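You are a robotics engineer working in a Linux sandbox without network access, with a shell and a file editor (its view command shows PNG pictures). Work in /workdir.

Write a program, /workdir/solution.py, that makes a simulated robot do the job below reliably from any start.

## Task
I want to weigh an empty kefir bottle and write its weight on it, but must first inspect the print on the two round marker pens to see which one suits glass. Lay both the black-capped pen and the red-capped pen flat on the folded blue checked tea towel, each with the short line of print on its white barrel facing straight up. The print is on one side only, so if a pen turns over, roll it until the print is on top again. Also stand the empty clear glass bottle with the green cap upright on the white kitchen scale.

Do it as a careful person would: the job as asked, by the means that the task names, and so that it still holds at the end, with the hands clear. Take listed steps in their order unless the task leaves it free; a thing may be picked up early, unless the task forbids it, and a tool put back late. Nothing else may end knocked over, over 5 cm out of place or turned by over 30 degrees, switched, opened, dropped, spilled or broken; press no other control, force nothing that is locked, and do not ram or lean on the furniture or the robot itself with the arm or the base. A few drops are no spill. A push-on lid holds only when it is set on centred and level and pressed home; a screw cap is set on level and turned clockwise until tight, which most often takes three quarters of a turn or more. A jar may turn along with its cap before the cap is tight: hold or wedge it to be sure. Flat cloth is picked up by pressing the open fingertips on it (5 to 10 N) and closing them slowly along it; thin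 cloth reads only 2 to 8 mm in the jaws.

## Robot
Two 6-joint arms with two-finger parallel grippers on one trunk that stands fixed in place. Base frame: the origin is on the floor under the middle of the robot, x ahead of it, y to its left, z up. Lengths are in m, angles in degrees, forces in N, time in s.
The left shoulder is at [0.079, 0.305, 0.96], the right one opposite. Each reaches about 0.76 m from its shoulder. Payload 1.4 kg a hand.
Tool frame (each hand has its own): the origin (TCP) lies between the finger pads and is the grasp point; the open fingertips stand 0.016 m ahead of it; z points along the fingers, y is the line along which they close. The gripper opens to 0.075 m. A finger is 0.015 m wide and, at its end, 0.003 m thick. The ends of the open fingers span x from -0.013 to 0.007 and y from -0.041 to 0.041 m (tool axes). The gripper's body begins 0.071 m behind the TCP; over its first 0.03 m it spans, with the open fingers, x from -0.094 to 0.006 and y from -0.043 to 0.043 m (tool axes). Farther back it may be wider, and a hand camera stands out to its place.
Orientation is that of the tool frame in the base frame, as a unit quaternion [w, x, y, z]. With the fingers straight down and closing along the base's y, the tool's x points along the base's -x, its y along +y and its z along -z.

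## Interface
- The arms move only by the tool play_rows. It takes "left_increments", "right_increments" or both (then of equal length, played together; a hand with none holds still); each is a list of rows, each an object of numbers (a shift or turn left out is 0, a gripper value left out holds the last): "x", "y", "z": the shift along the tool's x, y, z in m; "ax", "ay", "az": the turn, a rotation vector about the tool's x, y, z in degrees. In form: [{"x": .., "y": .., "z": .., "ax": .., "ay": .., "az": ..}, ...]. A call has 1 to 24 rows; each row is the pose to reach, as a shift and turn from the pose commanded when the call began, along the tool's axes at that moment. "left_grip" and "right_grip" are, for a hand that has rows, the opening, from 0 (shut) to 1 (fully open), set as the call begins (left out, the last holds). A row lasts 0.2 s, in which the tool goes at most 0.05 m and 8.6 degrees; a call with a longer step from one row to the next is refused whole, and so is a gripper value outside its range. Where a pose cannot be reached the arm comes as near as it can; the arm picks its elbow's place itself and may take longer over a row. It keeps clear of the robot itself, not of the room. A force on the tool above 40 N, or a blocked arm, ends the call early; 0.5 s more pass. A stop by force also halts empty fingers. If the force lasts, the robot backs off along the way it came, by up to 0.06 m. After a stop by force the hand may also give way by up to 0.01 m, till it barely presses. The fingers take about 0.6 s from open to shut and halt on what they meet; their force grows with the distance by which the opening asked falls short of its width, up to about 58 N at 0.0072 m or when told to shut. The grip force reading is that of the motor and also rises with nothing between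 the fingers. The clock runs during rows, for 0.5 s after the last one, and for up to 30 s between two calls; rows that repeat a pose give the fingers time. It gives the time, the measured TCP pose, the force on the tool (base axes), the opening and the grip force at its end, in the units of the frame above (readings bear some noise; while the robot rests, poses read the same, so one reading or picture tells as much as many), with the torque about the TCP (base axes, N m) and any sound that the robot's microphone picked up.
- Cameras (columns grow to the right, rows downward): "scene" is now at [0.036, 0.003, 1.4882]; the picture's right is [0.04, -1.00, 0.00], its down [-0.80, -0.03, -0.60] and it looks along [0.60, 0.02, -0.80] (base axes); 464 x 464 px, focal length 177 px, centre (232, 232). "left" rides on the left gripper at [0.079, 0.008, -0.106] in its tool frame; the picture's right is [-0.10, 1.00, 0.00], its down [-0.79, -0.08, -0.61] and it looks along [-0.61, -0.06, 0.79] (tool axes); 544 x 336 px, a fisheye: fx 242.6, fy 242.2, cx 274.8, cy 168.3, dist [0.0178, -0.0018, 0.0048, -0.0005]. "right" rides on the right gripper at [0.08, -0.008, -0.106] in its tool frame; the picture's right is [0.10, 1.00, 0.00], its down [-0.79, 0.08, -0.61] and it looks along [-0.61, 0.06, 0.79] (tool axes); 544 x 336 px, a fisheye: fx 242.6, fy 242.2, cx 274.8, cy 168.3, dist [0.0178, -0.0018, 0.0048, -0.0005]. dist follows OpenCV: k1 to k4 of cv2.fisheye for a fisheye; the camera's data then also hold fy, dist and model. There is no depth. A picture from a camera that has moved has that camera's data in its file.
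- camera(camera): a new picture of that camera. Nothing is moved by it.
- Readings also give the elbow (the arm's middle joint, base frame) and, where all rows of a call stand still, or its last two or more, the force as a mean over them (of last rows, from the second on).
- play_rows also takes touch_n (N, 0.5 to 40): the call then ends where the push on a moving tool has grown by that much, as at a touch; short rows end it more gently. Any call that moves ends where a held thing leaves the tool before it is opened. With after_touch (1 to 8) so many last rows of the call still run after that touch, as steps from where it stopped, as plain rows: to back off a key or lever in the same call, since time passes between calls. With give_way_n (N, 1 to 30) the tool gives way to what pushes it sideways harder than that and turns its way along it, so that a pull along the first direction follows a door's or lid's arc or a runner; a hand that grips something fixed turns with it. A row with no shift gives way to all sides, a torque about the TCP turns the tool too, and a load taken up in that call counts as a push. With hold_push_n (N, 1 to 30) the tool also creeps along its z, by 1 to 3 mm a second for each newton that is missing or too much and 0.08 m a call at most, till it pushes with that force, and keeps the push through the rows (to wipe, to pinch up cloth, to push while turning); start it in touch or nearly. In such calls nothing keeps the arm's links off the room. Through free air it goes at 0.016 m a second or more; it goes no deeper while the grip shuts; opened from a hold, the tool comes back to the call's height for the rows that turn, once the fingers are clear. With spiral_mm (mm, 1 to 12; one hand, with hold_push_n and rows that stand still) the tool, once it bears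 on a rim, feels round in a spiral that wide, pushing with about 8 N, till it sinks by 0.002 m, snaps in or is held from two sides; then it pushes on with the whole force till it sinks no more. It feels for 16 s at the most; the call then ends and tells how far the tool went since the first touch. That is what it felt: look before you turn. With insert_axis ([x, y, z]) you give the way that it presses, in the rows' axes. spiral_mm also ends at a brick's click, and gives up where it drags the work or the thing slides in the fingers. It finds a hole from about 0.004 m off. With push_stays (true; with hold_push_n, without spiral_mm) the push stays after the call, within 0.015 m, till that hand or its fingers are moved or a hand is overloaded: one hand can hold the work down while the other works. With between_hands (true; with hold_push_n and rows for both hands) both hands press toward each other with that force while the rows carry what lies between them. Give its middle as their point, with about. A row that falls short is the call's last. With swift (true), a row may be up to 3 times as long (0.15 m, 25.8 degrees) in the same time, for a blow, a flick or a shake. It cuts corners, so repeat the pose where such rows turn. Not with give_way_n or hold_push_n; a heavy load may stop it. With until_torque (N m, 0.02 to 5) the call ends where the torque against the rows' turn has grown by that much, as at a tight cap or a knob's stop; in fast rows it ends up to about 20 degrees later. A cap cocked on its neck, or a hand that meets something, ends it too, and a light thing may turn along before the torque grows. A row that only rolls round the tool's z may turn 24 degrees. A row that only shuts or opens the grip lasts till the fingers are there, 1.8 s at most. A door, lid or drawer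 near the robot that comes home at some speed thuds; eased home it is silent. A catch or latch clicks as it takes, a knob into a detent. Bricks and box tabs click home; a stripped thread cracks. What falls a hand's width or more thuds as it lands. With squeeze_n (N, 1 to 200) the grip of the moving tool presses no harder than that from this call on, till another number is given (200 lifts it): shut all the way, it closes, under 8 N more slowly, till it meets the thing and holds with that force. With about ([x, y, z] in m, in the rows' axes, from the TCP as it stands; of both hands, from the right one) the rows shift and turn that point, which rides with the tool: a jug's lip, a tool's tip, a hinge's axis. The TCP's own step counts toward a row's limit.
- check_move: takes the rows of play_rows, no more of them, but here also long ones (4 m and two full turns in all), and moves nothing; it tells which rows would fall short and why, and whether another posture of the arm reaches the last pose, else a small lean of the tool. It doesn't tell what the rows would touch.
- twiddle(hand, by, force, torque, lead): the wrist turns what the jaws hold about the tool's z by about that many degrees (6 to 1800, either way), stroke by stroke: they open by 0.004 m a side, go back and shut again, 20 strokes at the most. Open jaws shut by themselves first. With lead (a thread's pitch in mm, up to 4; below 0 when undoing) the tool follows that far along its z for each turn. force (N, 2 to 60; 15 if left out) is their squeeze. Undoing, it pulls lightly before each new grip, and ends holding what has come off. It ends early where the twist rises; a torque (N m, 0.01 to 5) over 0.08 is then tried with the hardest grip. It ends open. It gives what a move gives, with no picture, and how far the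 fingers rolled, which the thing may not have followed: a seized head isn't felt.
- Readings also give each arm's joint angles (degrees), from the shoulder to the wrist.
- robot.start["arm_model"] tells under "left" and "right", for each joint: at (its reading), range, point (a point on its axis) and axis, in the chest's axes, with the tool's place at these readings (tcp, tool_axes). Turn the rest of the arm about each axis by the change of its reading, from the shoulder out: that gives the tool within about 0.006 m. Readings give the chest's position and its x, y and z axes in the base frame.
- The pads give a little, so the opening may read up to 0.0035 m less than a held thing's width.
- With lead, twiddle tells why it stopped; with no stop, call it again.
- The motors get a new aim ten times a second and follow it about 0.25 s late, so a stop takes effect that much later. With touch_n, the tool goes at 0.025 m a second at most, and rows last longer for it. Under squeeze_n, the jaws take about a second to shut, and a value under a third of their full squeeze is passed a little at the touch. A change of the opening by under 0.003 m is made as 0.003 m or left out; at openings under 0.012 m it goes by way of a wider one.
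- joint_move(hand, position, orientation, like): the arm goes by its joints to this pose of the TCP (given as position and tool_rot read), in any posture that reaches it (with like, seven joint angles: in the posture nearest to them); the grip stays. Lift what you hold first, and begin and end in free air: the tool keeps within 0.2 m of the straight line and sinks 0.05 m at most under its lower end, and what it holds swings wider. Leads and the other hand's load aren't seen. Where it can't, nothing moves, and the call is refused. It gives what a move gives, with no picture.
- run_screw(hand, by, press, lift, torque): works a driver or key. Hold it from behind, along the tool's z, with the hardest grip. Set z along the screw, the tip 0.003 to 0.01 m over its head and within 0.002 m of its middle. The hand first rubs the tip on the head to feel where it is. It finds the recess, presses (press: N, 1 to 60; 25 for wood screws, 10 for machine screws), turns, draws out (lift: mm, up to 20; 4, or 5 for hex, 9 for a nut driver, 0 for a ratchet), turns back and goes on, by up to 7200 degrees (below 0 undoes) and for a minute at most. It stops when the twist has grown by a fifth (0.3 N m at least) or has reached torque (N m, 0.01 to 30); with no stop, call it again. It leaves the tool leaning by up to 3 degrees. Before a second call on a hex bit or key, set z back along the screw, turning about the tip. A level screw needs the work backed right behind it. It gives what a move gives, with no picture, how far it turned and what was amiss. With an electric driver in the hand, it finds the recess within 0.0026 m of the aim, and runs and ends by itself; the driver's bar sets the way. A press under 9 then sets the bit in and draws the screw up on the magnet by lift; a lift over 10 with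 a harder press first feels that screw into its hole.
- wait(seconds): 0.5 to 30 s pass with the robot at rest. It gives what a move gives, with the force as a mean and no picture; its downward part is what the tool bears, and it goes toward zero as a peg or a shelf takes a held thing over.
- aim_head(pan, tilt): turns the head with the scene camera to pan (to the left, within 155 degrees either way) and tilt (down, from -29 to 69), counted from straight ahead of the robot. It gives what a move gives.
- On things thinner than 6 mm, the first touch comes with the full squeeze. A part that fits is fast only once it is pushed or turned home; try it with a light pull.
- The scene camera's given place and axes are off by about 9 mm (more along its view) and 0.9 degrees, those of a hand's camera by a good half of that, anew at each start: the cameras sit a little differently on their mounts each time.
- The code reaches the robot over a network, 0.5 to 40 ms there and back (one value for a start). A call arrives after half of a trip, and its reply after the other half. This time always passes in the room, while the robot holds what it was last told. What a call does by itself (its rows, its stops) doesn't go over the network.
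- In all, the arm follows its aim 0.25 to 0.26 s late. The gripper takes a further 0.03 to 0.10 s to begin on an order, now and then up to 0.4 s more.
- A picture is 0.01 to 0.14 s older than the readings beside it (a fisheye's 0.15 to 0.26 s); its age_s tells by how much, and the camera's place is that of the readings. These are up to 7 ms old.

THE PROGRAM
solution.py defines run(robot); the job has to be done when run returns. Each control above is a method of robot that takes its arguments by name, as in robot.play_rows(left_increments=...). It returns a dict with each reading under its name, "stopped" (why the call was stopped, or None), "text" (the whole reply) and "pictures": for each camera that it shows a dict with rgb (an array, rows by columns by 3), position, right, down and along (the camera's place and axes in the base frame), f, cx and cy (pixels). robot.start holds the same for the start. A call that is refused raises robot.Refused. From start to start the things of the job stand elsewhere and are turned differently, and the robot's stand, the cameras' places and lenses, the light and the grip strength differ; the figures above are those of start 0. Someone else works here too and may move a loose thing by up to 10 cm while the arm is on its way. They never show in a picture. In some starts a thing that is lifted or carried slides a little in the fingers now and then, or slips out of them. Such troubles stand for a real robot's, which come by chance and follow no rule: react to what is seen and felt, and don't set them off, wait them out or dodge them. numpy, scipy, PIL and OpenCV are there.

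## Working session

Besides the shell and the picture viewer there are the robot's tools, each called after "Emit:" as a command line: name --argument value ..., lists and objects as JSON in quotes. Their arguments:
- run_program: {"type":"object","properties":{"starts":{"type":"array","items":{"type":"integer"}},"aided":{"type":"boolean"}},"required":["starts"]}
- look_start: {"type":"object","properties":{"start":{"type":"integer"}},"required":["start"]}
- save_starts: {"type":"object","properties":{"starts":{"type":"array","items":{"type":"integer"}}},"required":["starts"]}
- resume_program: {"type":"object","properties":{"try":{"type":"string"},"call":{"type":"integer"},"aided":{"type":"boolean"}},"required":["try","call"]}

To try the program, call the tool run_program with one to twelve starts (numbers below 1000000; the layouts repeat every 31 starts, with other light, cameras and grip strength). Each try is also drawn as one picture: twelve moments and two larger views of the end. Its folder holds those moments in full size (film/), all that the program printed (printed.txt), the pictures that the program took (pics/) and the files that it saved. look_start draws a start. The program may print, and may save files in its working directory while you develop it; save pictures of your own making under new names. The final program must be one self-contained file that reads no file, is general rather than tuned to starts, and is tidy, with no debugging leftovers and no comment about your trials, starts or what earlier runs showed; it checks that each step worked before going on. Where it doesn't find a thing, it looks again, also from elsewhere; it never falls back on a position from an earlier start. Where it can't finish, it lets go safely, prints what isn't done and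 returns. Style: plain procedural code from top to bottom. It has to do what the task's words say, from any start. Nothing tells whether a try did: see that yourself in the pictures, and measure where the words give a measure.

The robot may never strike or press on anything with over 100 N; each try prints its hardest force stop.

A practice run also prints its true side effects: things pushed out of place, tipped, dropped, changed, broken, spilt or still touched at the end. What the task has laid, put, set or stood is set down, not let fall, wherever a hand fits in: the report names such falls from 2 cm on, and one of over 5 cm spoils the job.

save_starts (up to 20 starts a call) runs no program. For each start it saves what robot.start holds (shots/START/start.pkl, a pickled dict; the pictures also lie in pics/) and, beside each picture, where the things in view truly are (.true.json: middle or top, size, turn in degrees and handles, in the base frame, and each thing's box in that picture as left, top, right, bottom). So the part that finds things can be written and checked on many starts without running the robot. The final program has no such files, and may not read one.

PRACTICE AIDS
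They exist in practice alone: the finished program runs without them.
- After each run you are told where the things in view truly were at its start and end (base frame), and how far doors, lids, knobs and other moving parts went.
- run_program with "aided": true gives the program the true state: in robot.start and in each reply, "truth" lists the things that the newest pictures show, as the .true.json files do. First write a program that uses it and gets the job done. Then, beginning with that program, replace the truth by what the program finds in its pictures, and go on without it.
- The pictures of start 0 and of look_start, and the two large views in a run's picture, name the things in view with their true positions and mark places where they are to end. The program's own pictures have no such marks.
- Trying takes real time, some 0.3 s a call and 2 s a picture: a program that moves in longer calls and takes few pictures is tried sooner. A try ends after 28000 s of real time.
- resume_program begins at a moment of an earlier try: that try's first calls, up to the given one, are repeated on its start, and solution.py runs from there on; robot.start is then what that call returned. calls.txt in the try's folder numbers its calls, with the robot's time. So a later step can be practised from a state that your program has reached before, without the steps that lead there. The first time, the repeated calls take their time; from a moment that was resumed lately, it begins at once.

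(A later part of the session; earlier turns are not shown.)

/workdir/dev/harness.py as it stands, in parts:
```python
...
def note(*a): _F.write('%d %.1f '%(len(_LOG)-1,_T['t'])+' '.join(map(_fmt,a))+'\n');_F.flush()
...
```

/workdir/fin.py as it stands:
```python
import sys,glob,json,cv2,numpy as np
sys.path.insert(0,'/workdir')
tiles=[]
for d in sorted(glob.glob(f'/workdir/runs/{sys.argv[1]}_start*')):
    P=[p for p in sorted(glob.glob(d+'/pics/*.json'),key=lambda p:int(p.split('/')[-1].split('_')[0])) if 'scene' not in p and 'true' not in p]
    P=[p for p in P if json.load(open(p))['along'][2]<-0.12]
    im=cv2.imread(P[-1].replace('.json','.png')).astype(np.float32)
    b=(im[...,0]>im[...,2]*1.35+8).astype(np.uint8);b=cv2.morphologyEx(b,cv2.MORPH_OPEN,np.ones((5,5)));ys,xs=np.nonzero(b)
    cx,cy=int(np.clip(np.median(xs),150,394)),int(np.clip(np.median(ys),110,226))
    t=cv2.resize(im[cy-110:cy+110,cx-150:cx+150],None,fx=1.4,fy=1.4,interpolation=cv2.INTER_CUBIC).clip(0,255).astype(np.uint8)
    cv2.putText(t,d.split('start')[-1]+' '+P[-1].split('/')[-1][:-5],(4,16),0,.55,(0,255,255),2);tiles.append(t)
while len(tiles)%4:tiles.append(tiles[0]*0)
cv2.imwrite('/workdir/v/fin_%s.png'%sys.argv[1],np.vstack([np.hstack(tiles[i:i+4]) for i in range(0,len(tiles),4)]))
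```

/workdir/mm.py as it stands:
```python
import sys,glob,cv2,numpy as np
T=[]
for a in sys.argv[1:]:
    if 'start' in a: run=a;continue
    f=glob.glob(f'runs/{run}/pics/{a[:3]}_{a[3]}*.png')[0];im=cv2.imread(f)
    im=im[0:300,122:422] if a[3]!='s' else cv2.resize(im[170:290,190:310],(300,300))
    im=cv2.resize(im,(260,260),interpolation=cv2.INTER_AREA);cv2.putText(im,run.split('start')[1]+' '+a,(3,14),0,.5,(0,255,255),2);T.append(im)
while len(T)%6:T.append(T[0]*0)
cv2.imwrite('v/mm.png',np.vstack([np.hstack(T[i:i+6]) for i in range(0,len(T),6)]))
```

Emit:
run_program --starts '[414,415,416,417,418,419,420,421,422,423]'

```text
start 414: the program ran to its end; ended at 370 s after 225 calls; force stops 0; side effects: none; picture: runs/028_start414/film.png
truly, at the start (base frame, m): marker pen middle [0.551, -0.369, 0.919], turned 144.0 degrees; folded tea towel middle [0.527, -0.168, 0.918], turned -66.0 degrees; marker pen middle [0.576, 0.006, 0.919], turned -17.0 degrees; glass bottle middle [0.712, -0.111, 1.023], turned -11.0 degrees; kitchen scale pan top [0.588, 0.17, 0.928], turned -90.0 degrees; kitchen scale tare button middle [0.484, 0.115, 0.929], slid to -0.0 (shut 0.0, open 0.002); kitchen scale middle [0.57, 0.17, 0.919], turned -90.0 degrees; top left unit drawer middle [0.627, 0.4, 0.786], slid to 0.0 (shut 0.0, open 0.475); right middle cupboard door middle [0.429, -0.499, 0.515], turned to 0.0 degrees (shut 0.0, open 108.0); wooden spoon middle [0.47, -0.9, 0.918], turned -90.0 degrees; second left unit drawer middle [0.627, 0.4, 0.641], slid to 0.0 (shut 0.0, open 0.475); kitchen timer middle [0.71, 0.49, 0.927], turned -80.0 degrees
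truly, at the end (base frame, m): marker pen middle [0.521, -0.189, 0.936], turned 168.0 degrees; folded tea towel middle [0.528, -0.169, 0.918], turned -66.0 degrees; marker pen middle [0.538, -0.147, 0.936], turned -12.0 degrees; glass bottle middle [0.589, 0.172, 1.041], turned 14.0 degrees; kitchen scale pan top [0.588, 0.17, 0.928], turned -90.0 degrees
truly, parts that move: kitchen scale tare button slides from 0 (shut) to 2 (open) mm: -0 at the start, -0 to -0 on the way, -0 at the end; top left unit drawer slides from 0 (shut) to 475 (open) mm: 0 at the start, 0 to 0 on the way, 0 at the end; right middle cupboard door turns from 0 (shut) to 108 (open) degrees: 0 at the start, 0 to 0 on the way, 0 at the end; second left unit drawer slides from 0 (shut) to 475 (open) mm: 0 at the start, 0 to 0 on the way, 0 at the end; left middle cupboard door turns from 0 (shut) to 108 (open) degrees: 0 at the start, 0 to 0 on the way, 0 at the end; dial turns from 0 (shut) to 355 (open) degrees: 0 at the start, 0 to 0 on the way, 0 at the end; kettle switch turns from 0 (shut) to 14 (open) degrees: 0 at the start, 0 to 0 on the way, 0 at the end

start 415: the program ran to its end; ended at 254 s after 146 calls; force stops 0; side effects: none; picture: runs/028_start415/film.png
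truly, at the start (base frame, m): marker pen middle [0.489, -0.26, 0.919], turned -13.0 degrees; folded tea towel middle [0.471, -0.043, 0.918], turned -80.0 degrees; marker pen middle [0.487, 0.1, 0.919], turned -167.0 degrees; glass bottle middle [0.693, 0.008, 1.023], turned -159.0 degrees; kitchen scale pan top [0.538, 0.27, 0.928], turned -90.0 degrees; kitchen scale tare button middle [0.434, 0.215, 0.929], slid to -0.0 (shut 0.0, open 0.002); kitchen scale middle [0.52, 0.27, 0.919], turned -90.0 degrees; right middle cupboard door middle [0.379, -0.399, 0.515], turned to 0.0 degrees (shut 0.0, open 108.0); top left unit drawer middle [0.577, 0.5, 0.786], slid to 0.0 (shut 0.0, open 0.475); muslin jar cover middle [0.73, -0.39, 0.91], its own corners [[0.635, -0.328, 0.91], [0.668, -0.485, 0.91], [0.825, -0.452, 0.91], [0.792, -0.295, 0.91]], 100% lying open; dial middle [0.66, 0.59, 0.958], turned to 0.0 degrees (shut 0.0, open 355.0)
truly, at the end (base frame, m): marker pen middle [0.468, -0.066, 0.936], turned -13.0 degrees; folded tea towel middle [0.47, -0.043, 0.918], turned -80.0 degrees; marker pen middle [0.474, -0.018, 0.936], turned 168.0 degrees; glass bottle middle [0.545, 0.271, 1.041], turned -137.0 degrees; kitchen scale pan top [0.538, 0.27, 0.928], turned -90.0 degrees; wooden spoon middle [0.42, -0.8, 0.918], turned -90.0 degrees; kitchen scale middle [0.52, 0.27, 0.919], turned -90.0 degrees; green bottle cap middle [0.545, 0.271, 1.149], turned -137.0 degrees; top left unit drawer middle [0.577, 0.5, 0.786], slid to 0.0 (shut 0.0, open 0.475); dial middle [0.66, 0.59, 0.958], turned to 0.0 degrees (shut 0.0, open 355.0); kitchen timer middle [0.66, 0.59, 0.927], turned -80.0 degrees
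truly, parts that move: kitchen scale tare button slides from 0 (shut) to 2 (open) mm: -0 at the start, -0 to -0 on the way, -0 at the end; right middle cupboard door turns from 0 (shut) to 108 (open) degrees: 0 at the start, 0 to 0 on the way, 0 at the end; top left unit drawer slides from 0 (shut) to 475 (open) mm: 0 at the start, 0 to 0 on the way, 0 at the end; dial turns from 0 (shut) to 355 (open) degrees: 0 at the start, 0 to 0 on the way, 0 at the end; left middle cupboard door turns from 0 (shut) to 108 (open) degrees: 0 at the start, 0 to 0 on the way, 0 at the end

start 416: the program ran to its end; ended at 251 s after 146 calls; force stops 0; side effects: none; picture: runs/028_start416/film.png
truly, at the start (base frame, m): marker pen middle [0.516, -0.353, 0.919], turned -6.0 degrees; folded tea towel middle [0.485, -0.117, 0.918], turned -83.0 degrees; marker pen middle [0.489, 0.05, 0.919], turned -166.0 degrees; glass bottle middle [0.661, 0.033, 1.023], turned 138.0 degrees; kitchen scale pan top [0.538, 0.22, 0.928], turned -90.0 degrees; kitchen scale tare button middle [0.434, 0.165, 0.929], slid to -0.0 (shut 0.0, open 0.002); kitchen scale middle [0.52, 0.22, 0.919], turned -90.0 degrees; top left unit drawer middle [0.577, 0.45, 0.786], slid to 0.0 (shut 0.0, open 0.475); dial middle [0.66, 0.54, 0.958], turned to 0.0 degrees (shut 0.0, open 355.0); kitchen timer middle [0.66, 0.54, 0.927], turned -80.0 degrees
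truly, at the end (base frame, m): marker pen middle [0.495, -0.143, 0.936], turned 12.0 degrees; folded tea towel middle [0.486, -0.117, 0.918], turned -83.0 degrees; marker pen middle [0.48, -0.091, 0.936], turned -167.0 degrees; glass bottle middle [0.549, 0.222, 1.041], turned 154.0 degrees; kitchen scale pan top [0.538, 0.22, 0.928], turned -90.0 degrees; dial middle [0.66, 0.54, 0.958], turned to 0.0 degrees (shut 0.0, open 355.0); top left unit drawer middle [0.577, 0.45, 0.786], slid to 0.0 (shut 0.0, open 0.475); kitchen timer middle [0.66, 0.54, 0.927], turned -80.0 degrees; kitchen scale middle [0.52, 0.22, 0.919], turned -90.0 degrees; wooden spoon middle [0.42, -0.85, 0.918], turned -90.0 degrees; green bottle cap middle [0.549, 0.222, 1.149], turned 154.0 degrees
truly, parts that move: kitchen scale tare button slides from 0 (shut) to 2 (open) mm: -0 at the start, -0 to -0 on the way, -0 at the end; top left unit drawer slides from 0 (shut) to 475 (open) mm: 0 at the start, 0 to 0 on the way, 0 at the end; dial turns from 0 (shut) to 355 (open) degrees: 0 at the start, 0 to 0 on the way, 0 at the end; right middle cupboard door turns from 0 (shut) to 108 (open) degrees: 0 at the start, 0 to 0 on the way, 0 at the end; left middle cupboard door turns from 0 (shut) to 108 (open) degrees: 0 at the start, 0 to 0 on the way, 0 at the end; kettle switch turns from 0 (shut) to 14 (open) degrees: 0 at the start, 0 to 0 on the way, 0 at the end

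start 417: the program ran to its end; ended at 251 s after 144 calls; force stops 0; side effects: none; picture: runs/028_start417/film.png
truly, at the start (base frame, m): marker pen middle [0.489, -0.383, 0.919], turned 134.0 degrees; folded tea towel middle [0.476, -0.167, 0.918], turned -64.0 degrees; marker pen middle [0.528, 0.016, 0.919], turned 162.0 degrees; glass bottle middle [0.662, -0.038, 1.023], turned -20.0 degrees; kitchen scale pan top [0.538, 0.17, 0.928], turned -90.0 degrees; kitchen scale tare button middle [0.434, 0.115, 0.929], slid to -0.0 (shut 0.0, open 0.002); top left unit drawer middle [0.577, 0.4, 0.786], slid to 0.0 (shut 0.0, open 0.475); kitchen scale middle [0.52, 0.17, 0.919], turned -90.0 degrees; second left unit drawer middle [0.577, 0.4, 0.641], slid to 0.0 (shut 0.0, open 0.475); kitchen timer middle [0.66, 0.49, 0.927], turned -80.0 degrees; dial middle [0.66, 0.49, 0.958], turned to 0.0 degrees (shut 0.0, open 355.0); right middle cupboard door middle [0.379, -0.499, 0.515], turned to 0.0 degrees (shut 0.0, open 108.0)
truly, at the end (base frame, m): marker pen middle [0.466, -0.187, 0.936], turned 156.0 degrees; folded tea towel middle [0.476, -0.167, 0.918], turned -64.0 degrees; marker pen middle [0.487, -0.144, 0.936], turned 156.0 degrees; glass bottle middle [0.548, 0.167, 1.041], turned -8.0 degrees; kitchen scale pan top [0.538, 0.17, 0.928], turned -90.0 degrees; dial middle [0.66, 0.49, 0.958], turned to 0.0 degrees (shut 0.0, open 355.0); kitchen timer middle [0.66, 0.49, 0.927], turned -80.0 degrees; top left unit drawer middle [0.577, 0.4, 0.786], slid to 0.0 (shut 0.0, open 0.475)
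truly, parts that move: kitchen scale tare button slides from 0 (shut) to 2 (open) mm: -0 at the start, -0 to -0 on the way, -0 at the end; top left unit drawer slides from 0 (shut) to 475 (open) mm: 0 at the start, 0 to 0 on the way, 0 at the end; second left unit drawer slides from 0 (shut) to 475 (open) mm: 0 at the start, 0 to 0 on the way, 0 at the end; dial turns from 0 (shut) to 355 (open) degrees: 0 at the start, 0 to 0 on the way, 0 at the end; right middle cupboard door turns from 0 (shut) to 108 (open) degrees: 0 at the start, 0 to 0 on the way, 0 at the end; left middle cupboard door turns from 0 (shut) to 108 (open) degrees: 0 at the start, 0 to 0 on the way, 0 at the end

start 418: the program ran to its end; ended at 257 s after 144 calls; force stops 0; side effects: none; picture: runs/028_start418/film.png
truly, at the start (base frame, m): marker pen middle [0.491, -0.297, 0.919], turned 27.0 degrees; folded tea towel middle [0.423, -0.089, 0.918], turned -39.0 degrees; marker pen middle [0.55, 0.075, 0.919], turned 12.0 degrees; glass bottle middle [0.679, -0.016, 1.023], turned 95.0 degrees; kitchen scale pan top [0.538, 0.22, 0.928], turned -90.0 degrees; kitchen scale tare button middle [0.434, 0.165, 0.929], slid to -0.0 (shut 0.0, open 0.002); kitchen scale middle [0.52, 0.22, 0.919], turned -90.0 degrees; top left unit drawer middle [0.577, 0.45, 0.786], slid to 0.0 (shut 0.0, open 0.475); dial middle [0.66, 0.54, 0.958], turned to 0.0 degrees (shut 0.0, open 355.0); kitchen timer middle [0.66, 0.54, 0.927], turned -80.0 degrees
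truly, at the end (base frame, m): marker pen middle [0.422, -0.113, 0.936], turned -1.0 degrees; folded tea towel middle [0.421, -0.09, 0.918], turned -39.0 degrees; marker pen middle [0.422, -0.066, 0.936], turned 0.0 degrees; glass bottle middle [0.553, 0.217, 1.041], turned 113.0 degrees; kitchen scale pan top [0.538, 0.22, 0.928], turned -90.0 degrees; kitchen scale middle [0.52, 0.22, 0.919], turned -90.0 degrees; wooden spoon middle [0.42, -0.85, 0.918], turned -90.0 degrees; dial middle [0.66, 0.54, 0.958], turned to 0.0 degrees (shut 0.0, open 355.0); top left unit drawer middle [0.577, 0.45, 0.786], slid to 0.0 (shut 0.0, open 0.475); kitchen timer middle [0.66, 0.54, 0.927], turned -80.0 degrees; green bottle cap middle [0.553, 0.217, 1.149], turned 113.0 degrees
truly, parts that move: kitchen scale tare button slides from 0 (shut) to 2 (open) mm: -0 at the start, -0 to -0 on the way, -0 at the end; top left unit drawer slides from 0 (shut) to 475 (open) mm: 0 at the start, 0 to 0 on the way, 0 at the end; dial turns from 0 (shut) to 355 (open) degrees: 0 at the start, 0 to 0 on the way, 0 at the end; left middle cupboard door turns from 0 (shut) to 108 (open) degrees: 0 at the start, 0 to 0 on the way, 0 at the end; kettle switch turns from 0 (shut) to 14 (open) degrees: 0 at the start, 0 to 0 on the way, 0 at the end

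start 419: the program ran to its end; ended at 308 s after 176 calls; force stops 0; side effects: none; picture: runs/028_start419/film.png
truly, at the start (base frame, m): marker pen middle [0.552, -0.337, 0.919], turned -117.0 degrees; folded tea towel middle [0.575, -0.141, 0.918], turned -152.0 degrees; marker pen middle [0.564, 0.128, 0.919], turned 9.0 degrees; glass bottle middle [0.727, 0.102, 1.023], turned 61.0 degrees; kitchen scale pan top [0.588, 0.27, 0.928], turned -90.0 degrees; kitchen scale tare button middle [0.484, 0.215, 0.929], slid to -0.0 (shut 0.0, open 0.002); kitchen scale middle [0.57, 0.27, 0.919], turned -90.0 degrees; top left unit drawer middle [0.627, 0.5, 0.786], slid to 0.0 (shut 0.0, open 0.475); right middle cupboard door middle [0.429, -0.399, 0.515], turned to 0.0 degrees (shut 0.0, open 108.0)
truly, at the end (base frame, m): marker pen middle [0.555, -0.131, 0.936], turned -121.0 degrees; folded tea towel middle [0.577, -0.14, 0.918], turned -152.0 degrees; marker pen middle [0.599, -0.154, 0.936], turned 60.0 degrees; glass bottle middle [0.597, 0.264, 1.041], turned 74.0 degrees; kitchen scale pan top [0.588, 0.27, 0.928], turned -90.0 degrees; wooden spoon middle [0.47, -0.8, 0.918], turned -90.0 degrees; kitchen scale middle [0.57, 0.27, 0.919], turned -90.0 degrees; green bottle cap middle [0.597, 0.264, 1.149], turned 74.0 degrees
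truly, parts that move: kitchen scale tare button slides from 0 (shut) to 2 (open) mm: -0 at the start, -0 to -0 on the way, -0 at the end; top left unit drawer slides from 0 (shut) to 475 (open) mm: 0 at the start, 0 to 0 on the way, 0 at the end; right middle cupboard door turns from 0 (shut) to 108 (open) degrees: 0 at the start, 0 to 0 on the way, 0 at the end; left middle cupboard door turns from 0 (shut) to 108 (open) degrees: 0 at the start, 0 to 0 on the way, 0 at the end; dial turns from 0 (shut) to 355 (open) degrees: 0 at the start, 0 to 0 on the way, 0 at the end

start 420: the program ran to its end; ended at 255 s after 145 calls; force stops 0; side effects: none; picture: runs/028_start420/film.png
truly, at the start (base frame, m): marker pen middle [0.468, -0.34, 0.919], turned -50.0 degrees; folded tea towel middle [0.446, -0.103, 0.918], turned -111.0 degrees; marker pen middle [0.535, 0.092, 0.919], turned -169.0 degrees; glass bottle middle [0.726, 0.058, 1.023], turned -27.0 degrees; kitchen scale pan top [0.538, 0.22, 0.928], turned -90.0 degrees; kitchen scale tare button middle [0.434, 0.165, 0.929], slid to -0.0 (shut 0.0, open 0.002); kitchen scale middle [0.52, 0.22, 0.919], turned -90.0 degrees; top left unit drawer middle [0.577, 0.45, 0.786], slid to 0.0 (shut 0.0, open 0.475); second left unit drawer middle [0.577, 0.45, 0.641], slid to 0.0 (shut 0.0, open 0.475); right middle cupboard door middle [0.379, -0.449, 0.515], turned to 0.0 degrees (shut 0.0, open 108.0); kitchen timer middle [0.66, 0.54, 0.927], turned -80.0 degrees; dial middle [0.66, 0.54, 0.958], turned to 0.0 degrees (shut 0.0, open 355.0); muslin jar cover middle [0.73, -0.44, 0.91], its own corners [[0.635, -0.378, 0.91], [0.668, -0.535, 0.91], [0.825, -0.502, 0.91],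 [0.792, -0.345, 0.91]], 100% lying open
truly, at the end (base frame, m): marker pen middle [0.432, -0.124, 0.936], turned -35.0 degrees; folded tea towel middle [0.446, -0.103, 0.918], turned -111.0 degrees; marker pen middle [0.458, -0.085, 0.936], turned 145.0 degrees; glass bottle middle [0.552, 0.218, 1.041], turned -14.0 degrees; kitchen scale pan top [0.538, 0.22, 0.928], turned -90.0 degrees; dial middle [0.66, 0.54, 0.958], turned to 0.0 degrees (shut 0.0, open 355.0); kitchen timer middle [0.66, 0.54, 0.927], turned -80.0 degrees; top left unit drawer middle [0.577, 0.45, 0.786], slid to 0.0 (shut 0.0, open 0.475); wooden spoon middle [0.42, -0.85, 0.918], turned -90.0 degrees; kitchen scale middle [0.52, 0.22, 0.919], turned -90.0 degrees; green bottle cap middle [0.552, 0.218, 1.149], turned -14.0 degrees
truly, parts that move: kitchen scale tare button slides from 0 (shut) to 2 (open) mm: -0 at the start, -0 to -0 on the way, -0 at the end; top left unit drawer slides from 0 (shut) to 475 (open) mm: 0 at the start, 0 to 0 on the way, 0 at the end; second left unit drawer slides from 0 (shut) to 475 (open) mm: 0 at the start, 0 to 0 on the way, 0 at the end; right middle cupboard door turns from 0 (shut) to 108 (open) degrees: 0 at the start, 0 to 0 on the way, 0 at the end; dial turns from 0 (shut) to 355 (open) degrees: 0 at the start, 0 to 0 on the way, 0 at the end; left middle cupboard door turns from 0 (shut) to 108 (open) degrees: 0 at the start, 0 to 0 on the way, 0 at the end

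start 421: the program ran to its end; ended at 257 s after 150 calls; force stops 0; side effects: none; picture: runs/028_start421/film.png
truly, at the start (base frame, m): marker pen middle [0.528, -0.353, 0.919], turned 157.0 degrees; folded tea towel middle [0.601, -0.152, 0.918], turned 111.0 degrees; marker pen middle [0.509, -0.002, 0.919], turned 18.0 degrees; glass bottle middle [0.739, 0.004, 1.023], turned -92.0 degrees; kitchen scale pan top [0.588, 0.17, 0.928], turned -90.0 degrees; kitchen scale tare button middle [0.484, 0.115, 0.929], slid to -0.0 (shut 0.0, open 0.002); kitchen scale middle [0.57, 0.17, 0.919], turned -90.0 degrees; top left unit drawer middle [0.627, 0.4, 0.786], slid to 0.0 (shut 0.0, open 0.475); right middle cupboard door middle [0.429, -0.499, 0.515], turned to 0.0 degrees (shut 0.0, open 108.0); wooden spoon middle [0.47, -0.9, 0.918], turned -90.0 degrees; second left unit drawer middle [0.627, 0.4, 0.641], slid to 0.0 (shut 0.0, open 0.475)
truly, at the end (base frame, m): marker pen middle [0.603, -0.173, 0.936], turned -169.0 degrees; folded tea towel middle [0.602, -0.153, 0.918], turned 111.0 degrees; marker pen middle [0.599, -0.13, 0.936], turned 12.0 degrees; glass bottle middle [0.595, 0.167, 1.041], turned -84.0 degrees; kitchen scale pan top [0.588, 0.17, 0.928], turned -90.0 degrees
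truly, parts that move: kitchen scale tare button slides from 0 (shut) to 2 (open) mm: -0 at the start, -0 to -0 on the way, -0 at the end; top left unit drawer slides from 0 (shut) to 475 (open) mm: 0 at the start, 0 to 0 on the way, 0 at the end; right middle cupboard door turns from 0 (shut) to 108 (open) degrees: 0 at the start, 0 to 0 on the way, 0 at the end; second left unit drawer slides from 0 (shut) to 475 (open) mm: 0 at the start, 0 to 0 on the way, 0 at the end; left middle cupboard door turns from 0 (shut) to 108 (open) degrees: 0 at the start, 0 to 0 on the way, 0 at the end; dial turns from 0 (shut) to 355 (open) degrees: 0 at the start, 0 to 0 on the way, 0 at the end; kettle switch turns from 0 (shut) to 14 (open) degrees: 0 at the start, 0 to 0 on the way, 0 at the end

start 422: the program ran to its end; ended at 290 s after 166 calls; force stops 0; side effects: none; picture: runs/028_start422/film.png
truly, at the start (base frame, m): marker pen middle [0.524, -0.291, 0.919], turned 130.0 degrees; folded tea towel middle [0.442, -0.066, 0.918], turned 143.0 degrees; marker pen middle [0.479, 0.138, 0.919], turned 4.0 degrees; glass bottle middle [0.636, 0.086, 1.023], turned -161.0 degrees; kitchen scale pan top [0.488, 0.27, 0.928], turned -90.0 degrees; kitchen scale tare button middle [0.384, 0.215, 0.929], slid to -0.0 (shut 0.0, open 0.002); kitchen scale middle [0.47, 0.27, 0.919], turned -90.0 degrees; top left unit drawer middle [0.527, 0.5, 0.786], slid to 0.0 (shut 0.0, open 0.475); small glass bowl middle [0.68, 0.22, 0.939], turned -90.0 degrees; wooden spoon middle [0.37, -0.8, 0.918], turned -90.0 degrees; green bottle cap middle [0.636, 0.086, 1.131], turned -161.0 degrees; dial middle [0.61, 0.59, 0.958], turned to 0.0 degrees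 (shut 0.0, open 355.0); kitchen timer middle [0.61, 0.59, 0.927], turned -80.0 degrees
truly, at the end (base frame, m): marker pen middle [0.435, -0.086, 0.936], turned 168.0 degrees; folded tea towel middle [0.441, -0.065, 0.918], turned 143.0 degrees; marker pen middle [0.446, -0.043, 0.936], turned -11.0 degrees; glass bottle middle [0.499, 0.268, 1.041], turned -142.0 degrees; kitchen scale pan top [0.488, 0.27, 0.928], turned -90.0 degrees; kitchen scale middle [0.47, 0.27, 0.919], turned -90.0 degrees; green bottle cap middle [0.499, 0.268, 1.149], turned -142.0 degrees; wooden spoon middle [0.37, -0.8, 0.918], turned -90.0 degrees; dial middle [0.61, 0.59, 0.958], turned to 0.0 degrees (shut 0.0, open 355.0); top left unit drawer middle [0.527, 0.5, 0.786], slid to 0.0 (shut 0.0, open 0.475); kitchen timer middle [0.61, 0.59, 0.927], turned -80.0 degrees
truly, parts that move: kitchen scale tare button slides from 0 (shut) to 2 (open) mm: -0 at the start, -0 to -0 on the way, -0 at the end; top left unit drawer slides from 0 (shut) to 475 (open) mm: 0 at the start, 0 to 0 on the way, 0 at the end; dial turns from 0 (shut) to 355 (open) degrees: 0 at the start, 0 to 0 on the way, 0 at the end; left middle cupboard door turns from 0 (shut) to 108 (open) degrees: 0 at the start, 0 to 0 on the way, 0 at the end; kettle switch turns from 0 (shut) to 14 (open) degrees: 0 at the start, 0 to 0 on the way, 0 at the end

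start 423: the program ran to its end; ended at 305 s after 176 calls; force stops 0; side effects: none; picture: runs/028_start423/film.png
truly, at the start (base frame, m): marker pen middle [0.5, -0.396, 0.919], turned 115.0 degrees; folded tea towel middle [0.488, -0.186, 0.918], turned -119.0 degrees; marker pen middle [0.422, 0.078, 0.919], turned -25.0 degrees; glass bottle middle [0.716, 0.033, 1.023], turned 137.0 degrees; kitchen scale pan top [0.538, 0.22, 0.928], turned -90.0 degrees; kitchen scale tare button middle [0.434, 0.165, 0.929], slid to -0.0 (shut 0.0, open 0.002); kitchen scale middle [0.52, 0.22, 0.919], turned -90.0 degrees; top left unit drawer middle [0.577, 0.45, 0.786], slid to 0.0 (shut 0.0, open 0.475); dial middle [0.66, 0.54, 0.958], turned to 0.0 degrees (shut 0.0, open 355.0); kitchen timer middle [0.66, 0.54, 0.927], turned -80.0 degrees
truly, at the end (base frame, m): marker pen middle [0.479, -0.205, 0.936], turned 156.0 degrees; folded tea towel middle [0.488, -0.186, 0.918], turned -119.0 degrees; marker pen middle [0.495, -0.163, 0.936], turned 156.0 degrees; glass bottle middle [0.549, 0.216, 1.041], turned 148.0 degrees; kitchen scale pan top [0.538, 0.22, 0.928], turned -90.0 degrees; dial middle [0.66, 0.54, 0.958], turned to 0.0 degrees (shut 0.0, open 355.0); top left unit drawer middle [0.577, 0.45, 0.786], slid to 0.0 (shut 0.0, open 0.475); kitchen timer middle [0.66, 0.54, 0.927], turned -80.0 degrees; wooden spoon middle [0.42, -0.85, 0.918], turned -90.0 degrees; kitchen scale middle [0.52, 0.22, 0.919], turned -90.0 degrees; green bottle cap middle [0.549, 0.216, 1.149], turned 148.0 degrees
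truly, parts that move: kitchen scale tare button slides from 0 (shut) to 2 (open) mm: -0 at the start, -0 to -0 on the way, -0 at the end; top left unit drawer slides from 0 (shut) to 475 (open) mm: 0 at the start, 0 to 0 on the way, 0 at the end; dial turns from 0 (shut) to 355 (open) degrees: 0 at the start, 0 to 0 on the way, 0 at the end; right middle cupboard door turns from 0 (shut) to 108 (open) degrees: 0 at the start, 0 to 0 on the way, 0 at the end; left middle cupboard door turns from 0 (shut) to 108 (open) degrees: 0 at the start, 0 to 0 on the way, 0 at the end
```

```bash
cd /workdir && cat runs/028_*/printed.txt; python3 fin.py 028; for s in 414 419 422 423; do echo $s $(ls runs/028_start$s/pics/*.png | xargs -n1 basename | sed 's/_\(.\).*/\1/' | tail -n +8 | tr '\n' ' '); done; cmp solution.py runs/028_start423/solution.py && echo same
```

```text
414 024s 028r 033r 036r 041r 047r 055r 066r 068s 072r 080r 085r 091r 097r 107r 109s 112r 121r 124s 129l 134l 139l 149l 164r 169r 176r 186r 188s 199r 203s 206r 210s 213r 216r 220r 241s 260s
419 024s 028r 034r 040r 050r 052s 062r 066s 070l 076l 082l 096l 112r 116r 123r 133r 136s 147r 150s 153r 157s 160l 164l 167l 186s 206s
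422 021s 025r 031r 037r 051r 053s 063r 067s 071l 077l 082l 091l 093s 105l 110s 114r 117s 121l 124l 127l 147s 150l 154l 157l 177s 194s
423 021s 025r 031r 037r 047r 049s 061r 065s 069l 075l 080l 091l 108r 114r 120r 132r 134s 145r 148s 151r 155s 159l 163l 166l 187s 206s
same
```

View /workdir/v/fin_028.png

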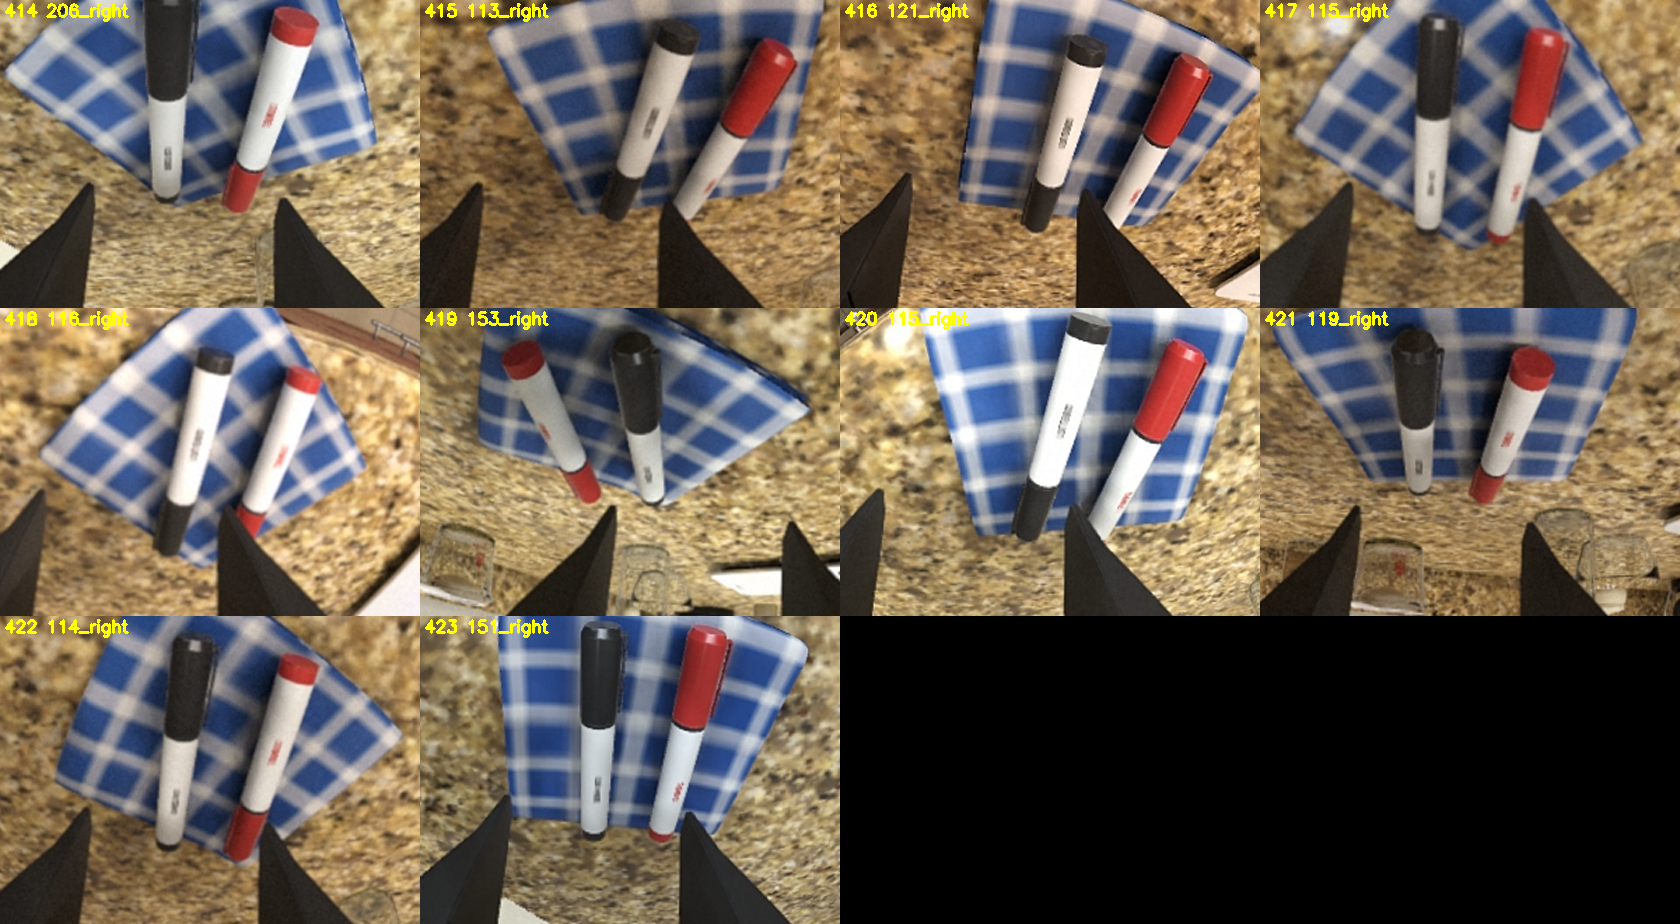

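```bash
cd /workdir && sed -n '106,126p' runs/028_start422/calls.txt | tr '\n' ';'; python3 mm.py 028_start414 020r 028r 033r 036r 080r 121r 2>&1 | tail -1; cat > solution.py <<'E'
def run(robot):
    s = robot.start
    print({k: s[k] for k in s if k in ('stopped', 'left_opening', 'left_position')})
E
```

```text
106 190.5 s camera;107 192.7 s play_rows;108 193.8 s play_rows;109 195.1 s play_rows;110 195.8 s play_rows;111 197.3 s play_rows;112 198.8 s play_rows;113 200.3 s play_rows;114 201.9 s play_rows;115 203.4 s play_rows;116 204.9 s play_rows;117 207.1 s play_rows;118 208.0 s play_rows;119 208.9 s play_rows;120 211.6 s play_rows;121 216.6 s play_rows;122 218.7 s wait;123 218.7 s camera;124 226.5 s play_rows;125 228.6 s wait;126 228.6 s camera;
```

View /workdir/v/mm.png

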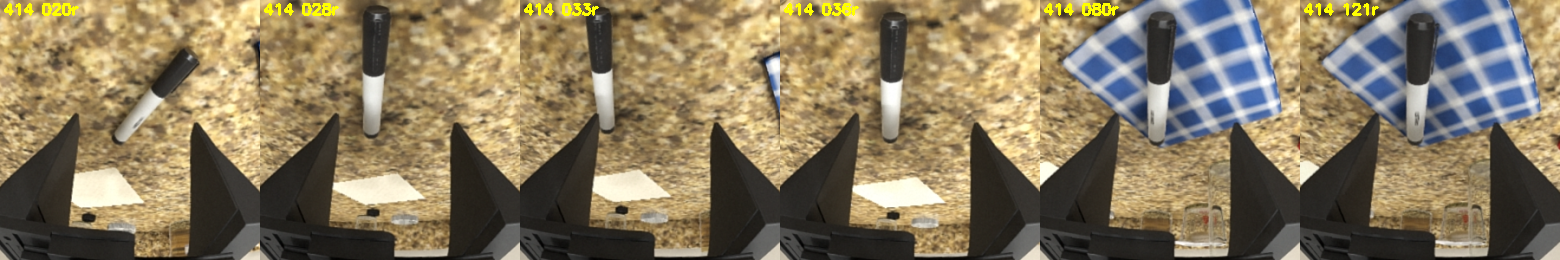

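Emit:
resume_program --try "028_start422" --call 117

```text
start 422: the program ran to its end; ended at 207 s after 0 calls; force stops 0; side effects: none; picture: runs/029_start422/film.png
truly, at the start (base frame, m): marker pen middle [0.524, -0.291, 0.919], turned 130.0 degrees; folded tea towel middle [0.442, -0.066, 0.918], turned 143.0 degrees; marker pen middle [0.479, 0.138, 0.919], turned 4.0 degrees; glass bottle middle [0.636, 0.086, 1.023], turned -161.0 degrees; kitchen scale pan top [0.488, 0.27, 0.928], turned -90.0 degrees; kitchen scale tare button middle [0.384, 0.215, 0.929], slid to -0.0 (shut 0.0, open 0.002); kitchen scale middle [0.47, 0.27, 0.919], turned -90.0 degrees; top left unit drawer middle [0.527, 0.5, 0.786], slid to 0.0 (shut 0.0, open 0.475); small glass bowl middle [0.68, 0.22, 0.939], turned -90.0 degrees; wooden spoon middle [0.37, -0.8, 0.918], turned -90.0 degrees; green bottle cap middle [0.636, 0.086, 1.131], turned -161.0 degrees; dial middle [0.61, 0.59, 0.958], turned to 0.0 degrees (shut 0.0, open 355.0); kitchen timer middle [0.61, 0.59, 0.927], turned -80.0 degrees
truly, at the end (base frame, m): marker pen middle [0.435, -0.086, 0.936], turned 168.0 degrees; folded tea towel middle [0.441, -0.065, 0.918], turned 143.0 degrees; marker pen middle [0.446, -0.043, 0.936], turned -11.0 degrees; glass bottle middle [0.639, 0.09, 1.024], turned -160.0 degrees; kitchen scale pan top [0.488, 0.27, 0.928], turned -90.0 degrees; green bottle cap middle [0.637, 0.09, 1.132], turned -160.0 degrees; small glass bowl middle [0.68, 0.22, 0.939], turned -90.0 degrees; white plastic strainer middle [0.84, -0.097, 0.996], turned -120.0 degrees; glass measuring jug middle [0.883, -0.055, 0.958], turned -19.0 degrees; wooden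 spoon middle [0.37, -0.8, 0.918], turned -90.0 degrees; kitchen scale middle [0.47, 0.27, 0.919], turned -90.0 degrees; cotton string middle [0.742, -0.224, 0.911]
truly, parts that move: kitchen scale tare button slides from 0 (shut) to 2 (open) mm: -0 at the start, -0 to -0 on the way, -0 at the end; top left unit drawer slides from 0 (shut) to 475 (open) mm: 0 at the start, 0 to 0 on the way, 0 at the end; dial turns from 0 (shut) to 355 (open) degrees: 0 at the start, 0 to 0 on the way, 0 at the end; left middle cupboard door turns from 0 (shut) to 108 (open) degrees: 0 at the start, 0 to 0 on the way, 0 at the end
{'stopped': 'stopped in row 4 (left hand): the held thing left the tool; the commanded pose is now the measured one', 'left_position': [0.6458, 0.0829, 1.2033], 'left_opening': 0.0}
```

```bash
cd /workdir && cp dev/final_v2.py solution.py && cmp solution.py runs/028_start423/solution.py && echo "restored, identical to the tested file" && python3 -m py_compile solution.py && grep -c "open(\|truth\|note(\|DEV" solution.py; python3 mm.py 025_start332 014l 077r 080r 091r 108r 115r
```

```text
restored, identical to the tested file
0
```

View /workdir/v/mm.png

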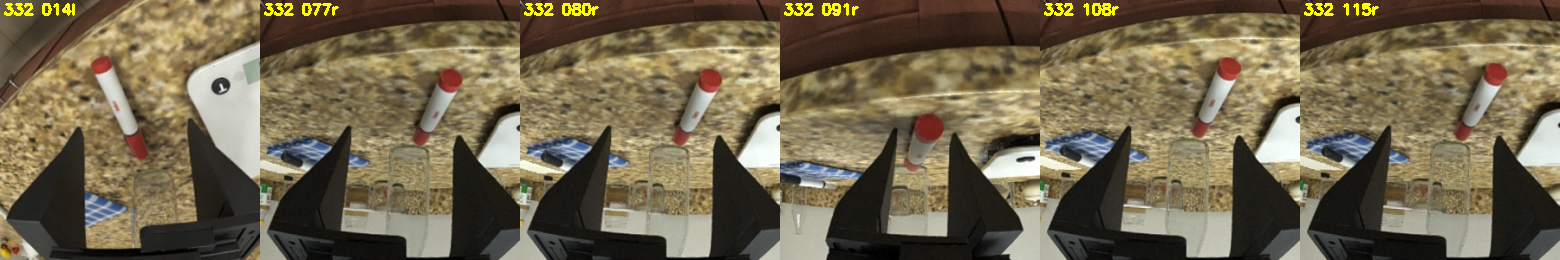

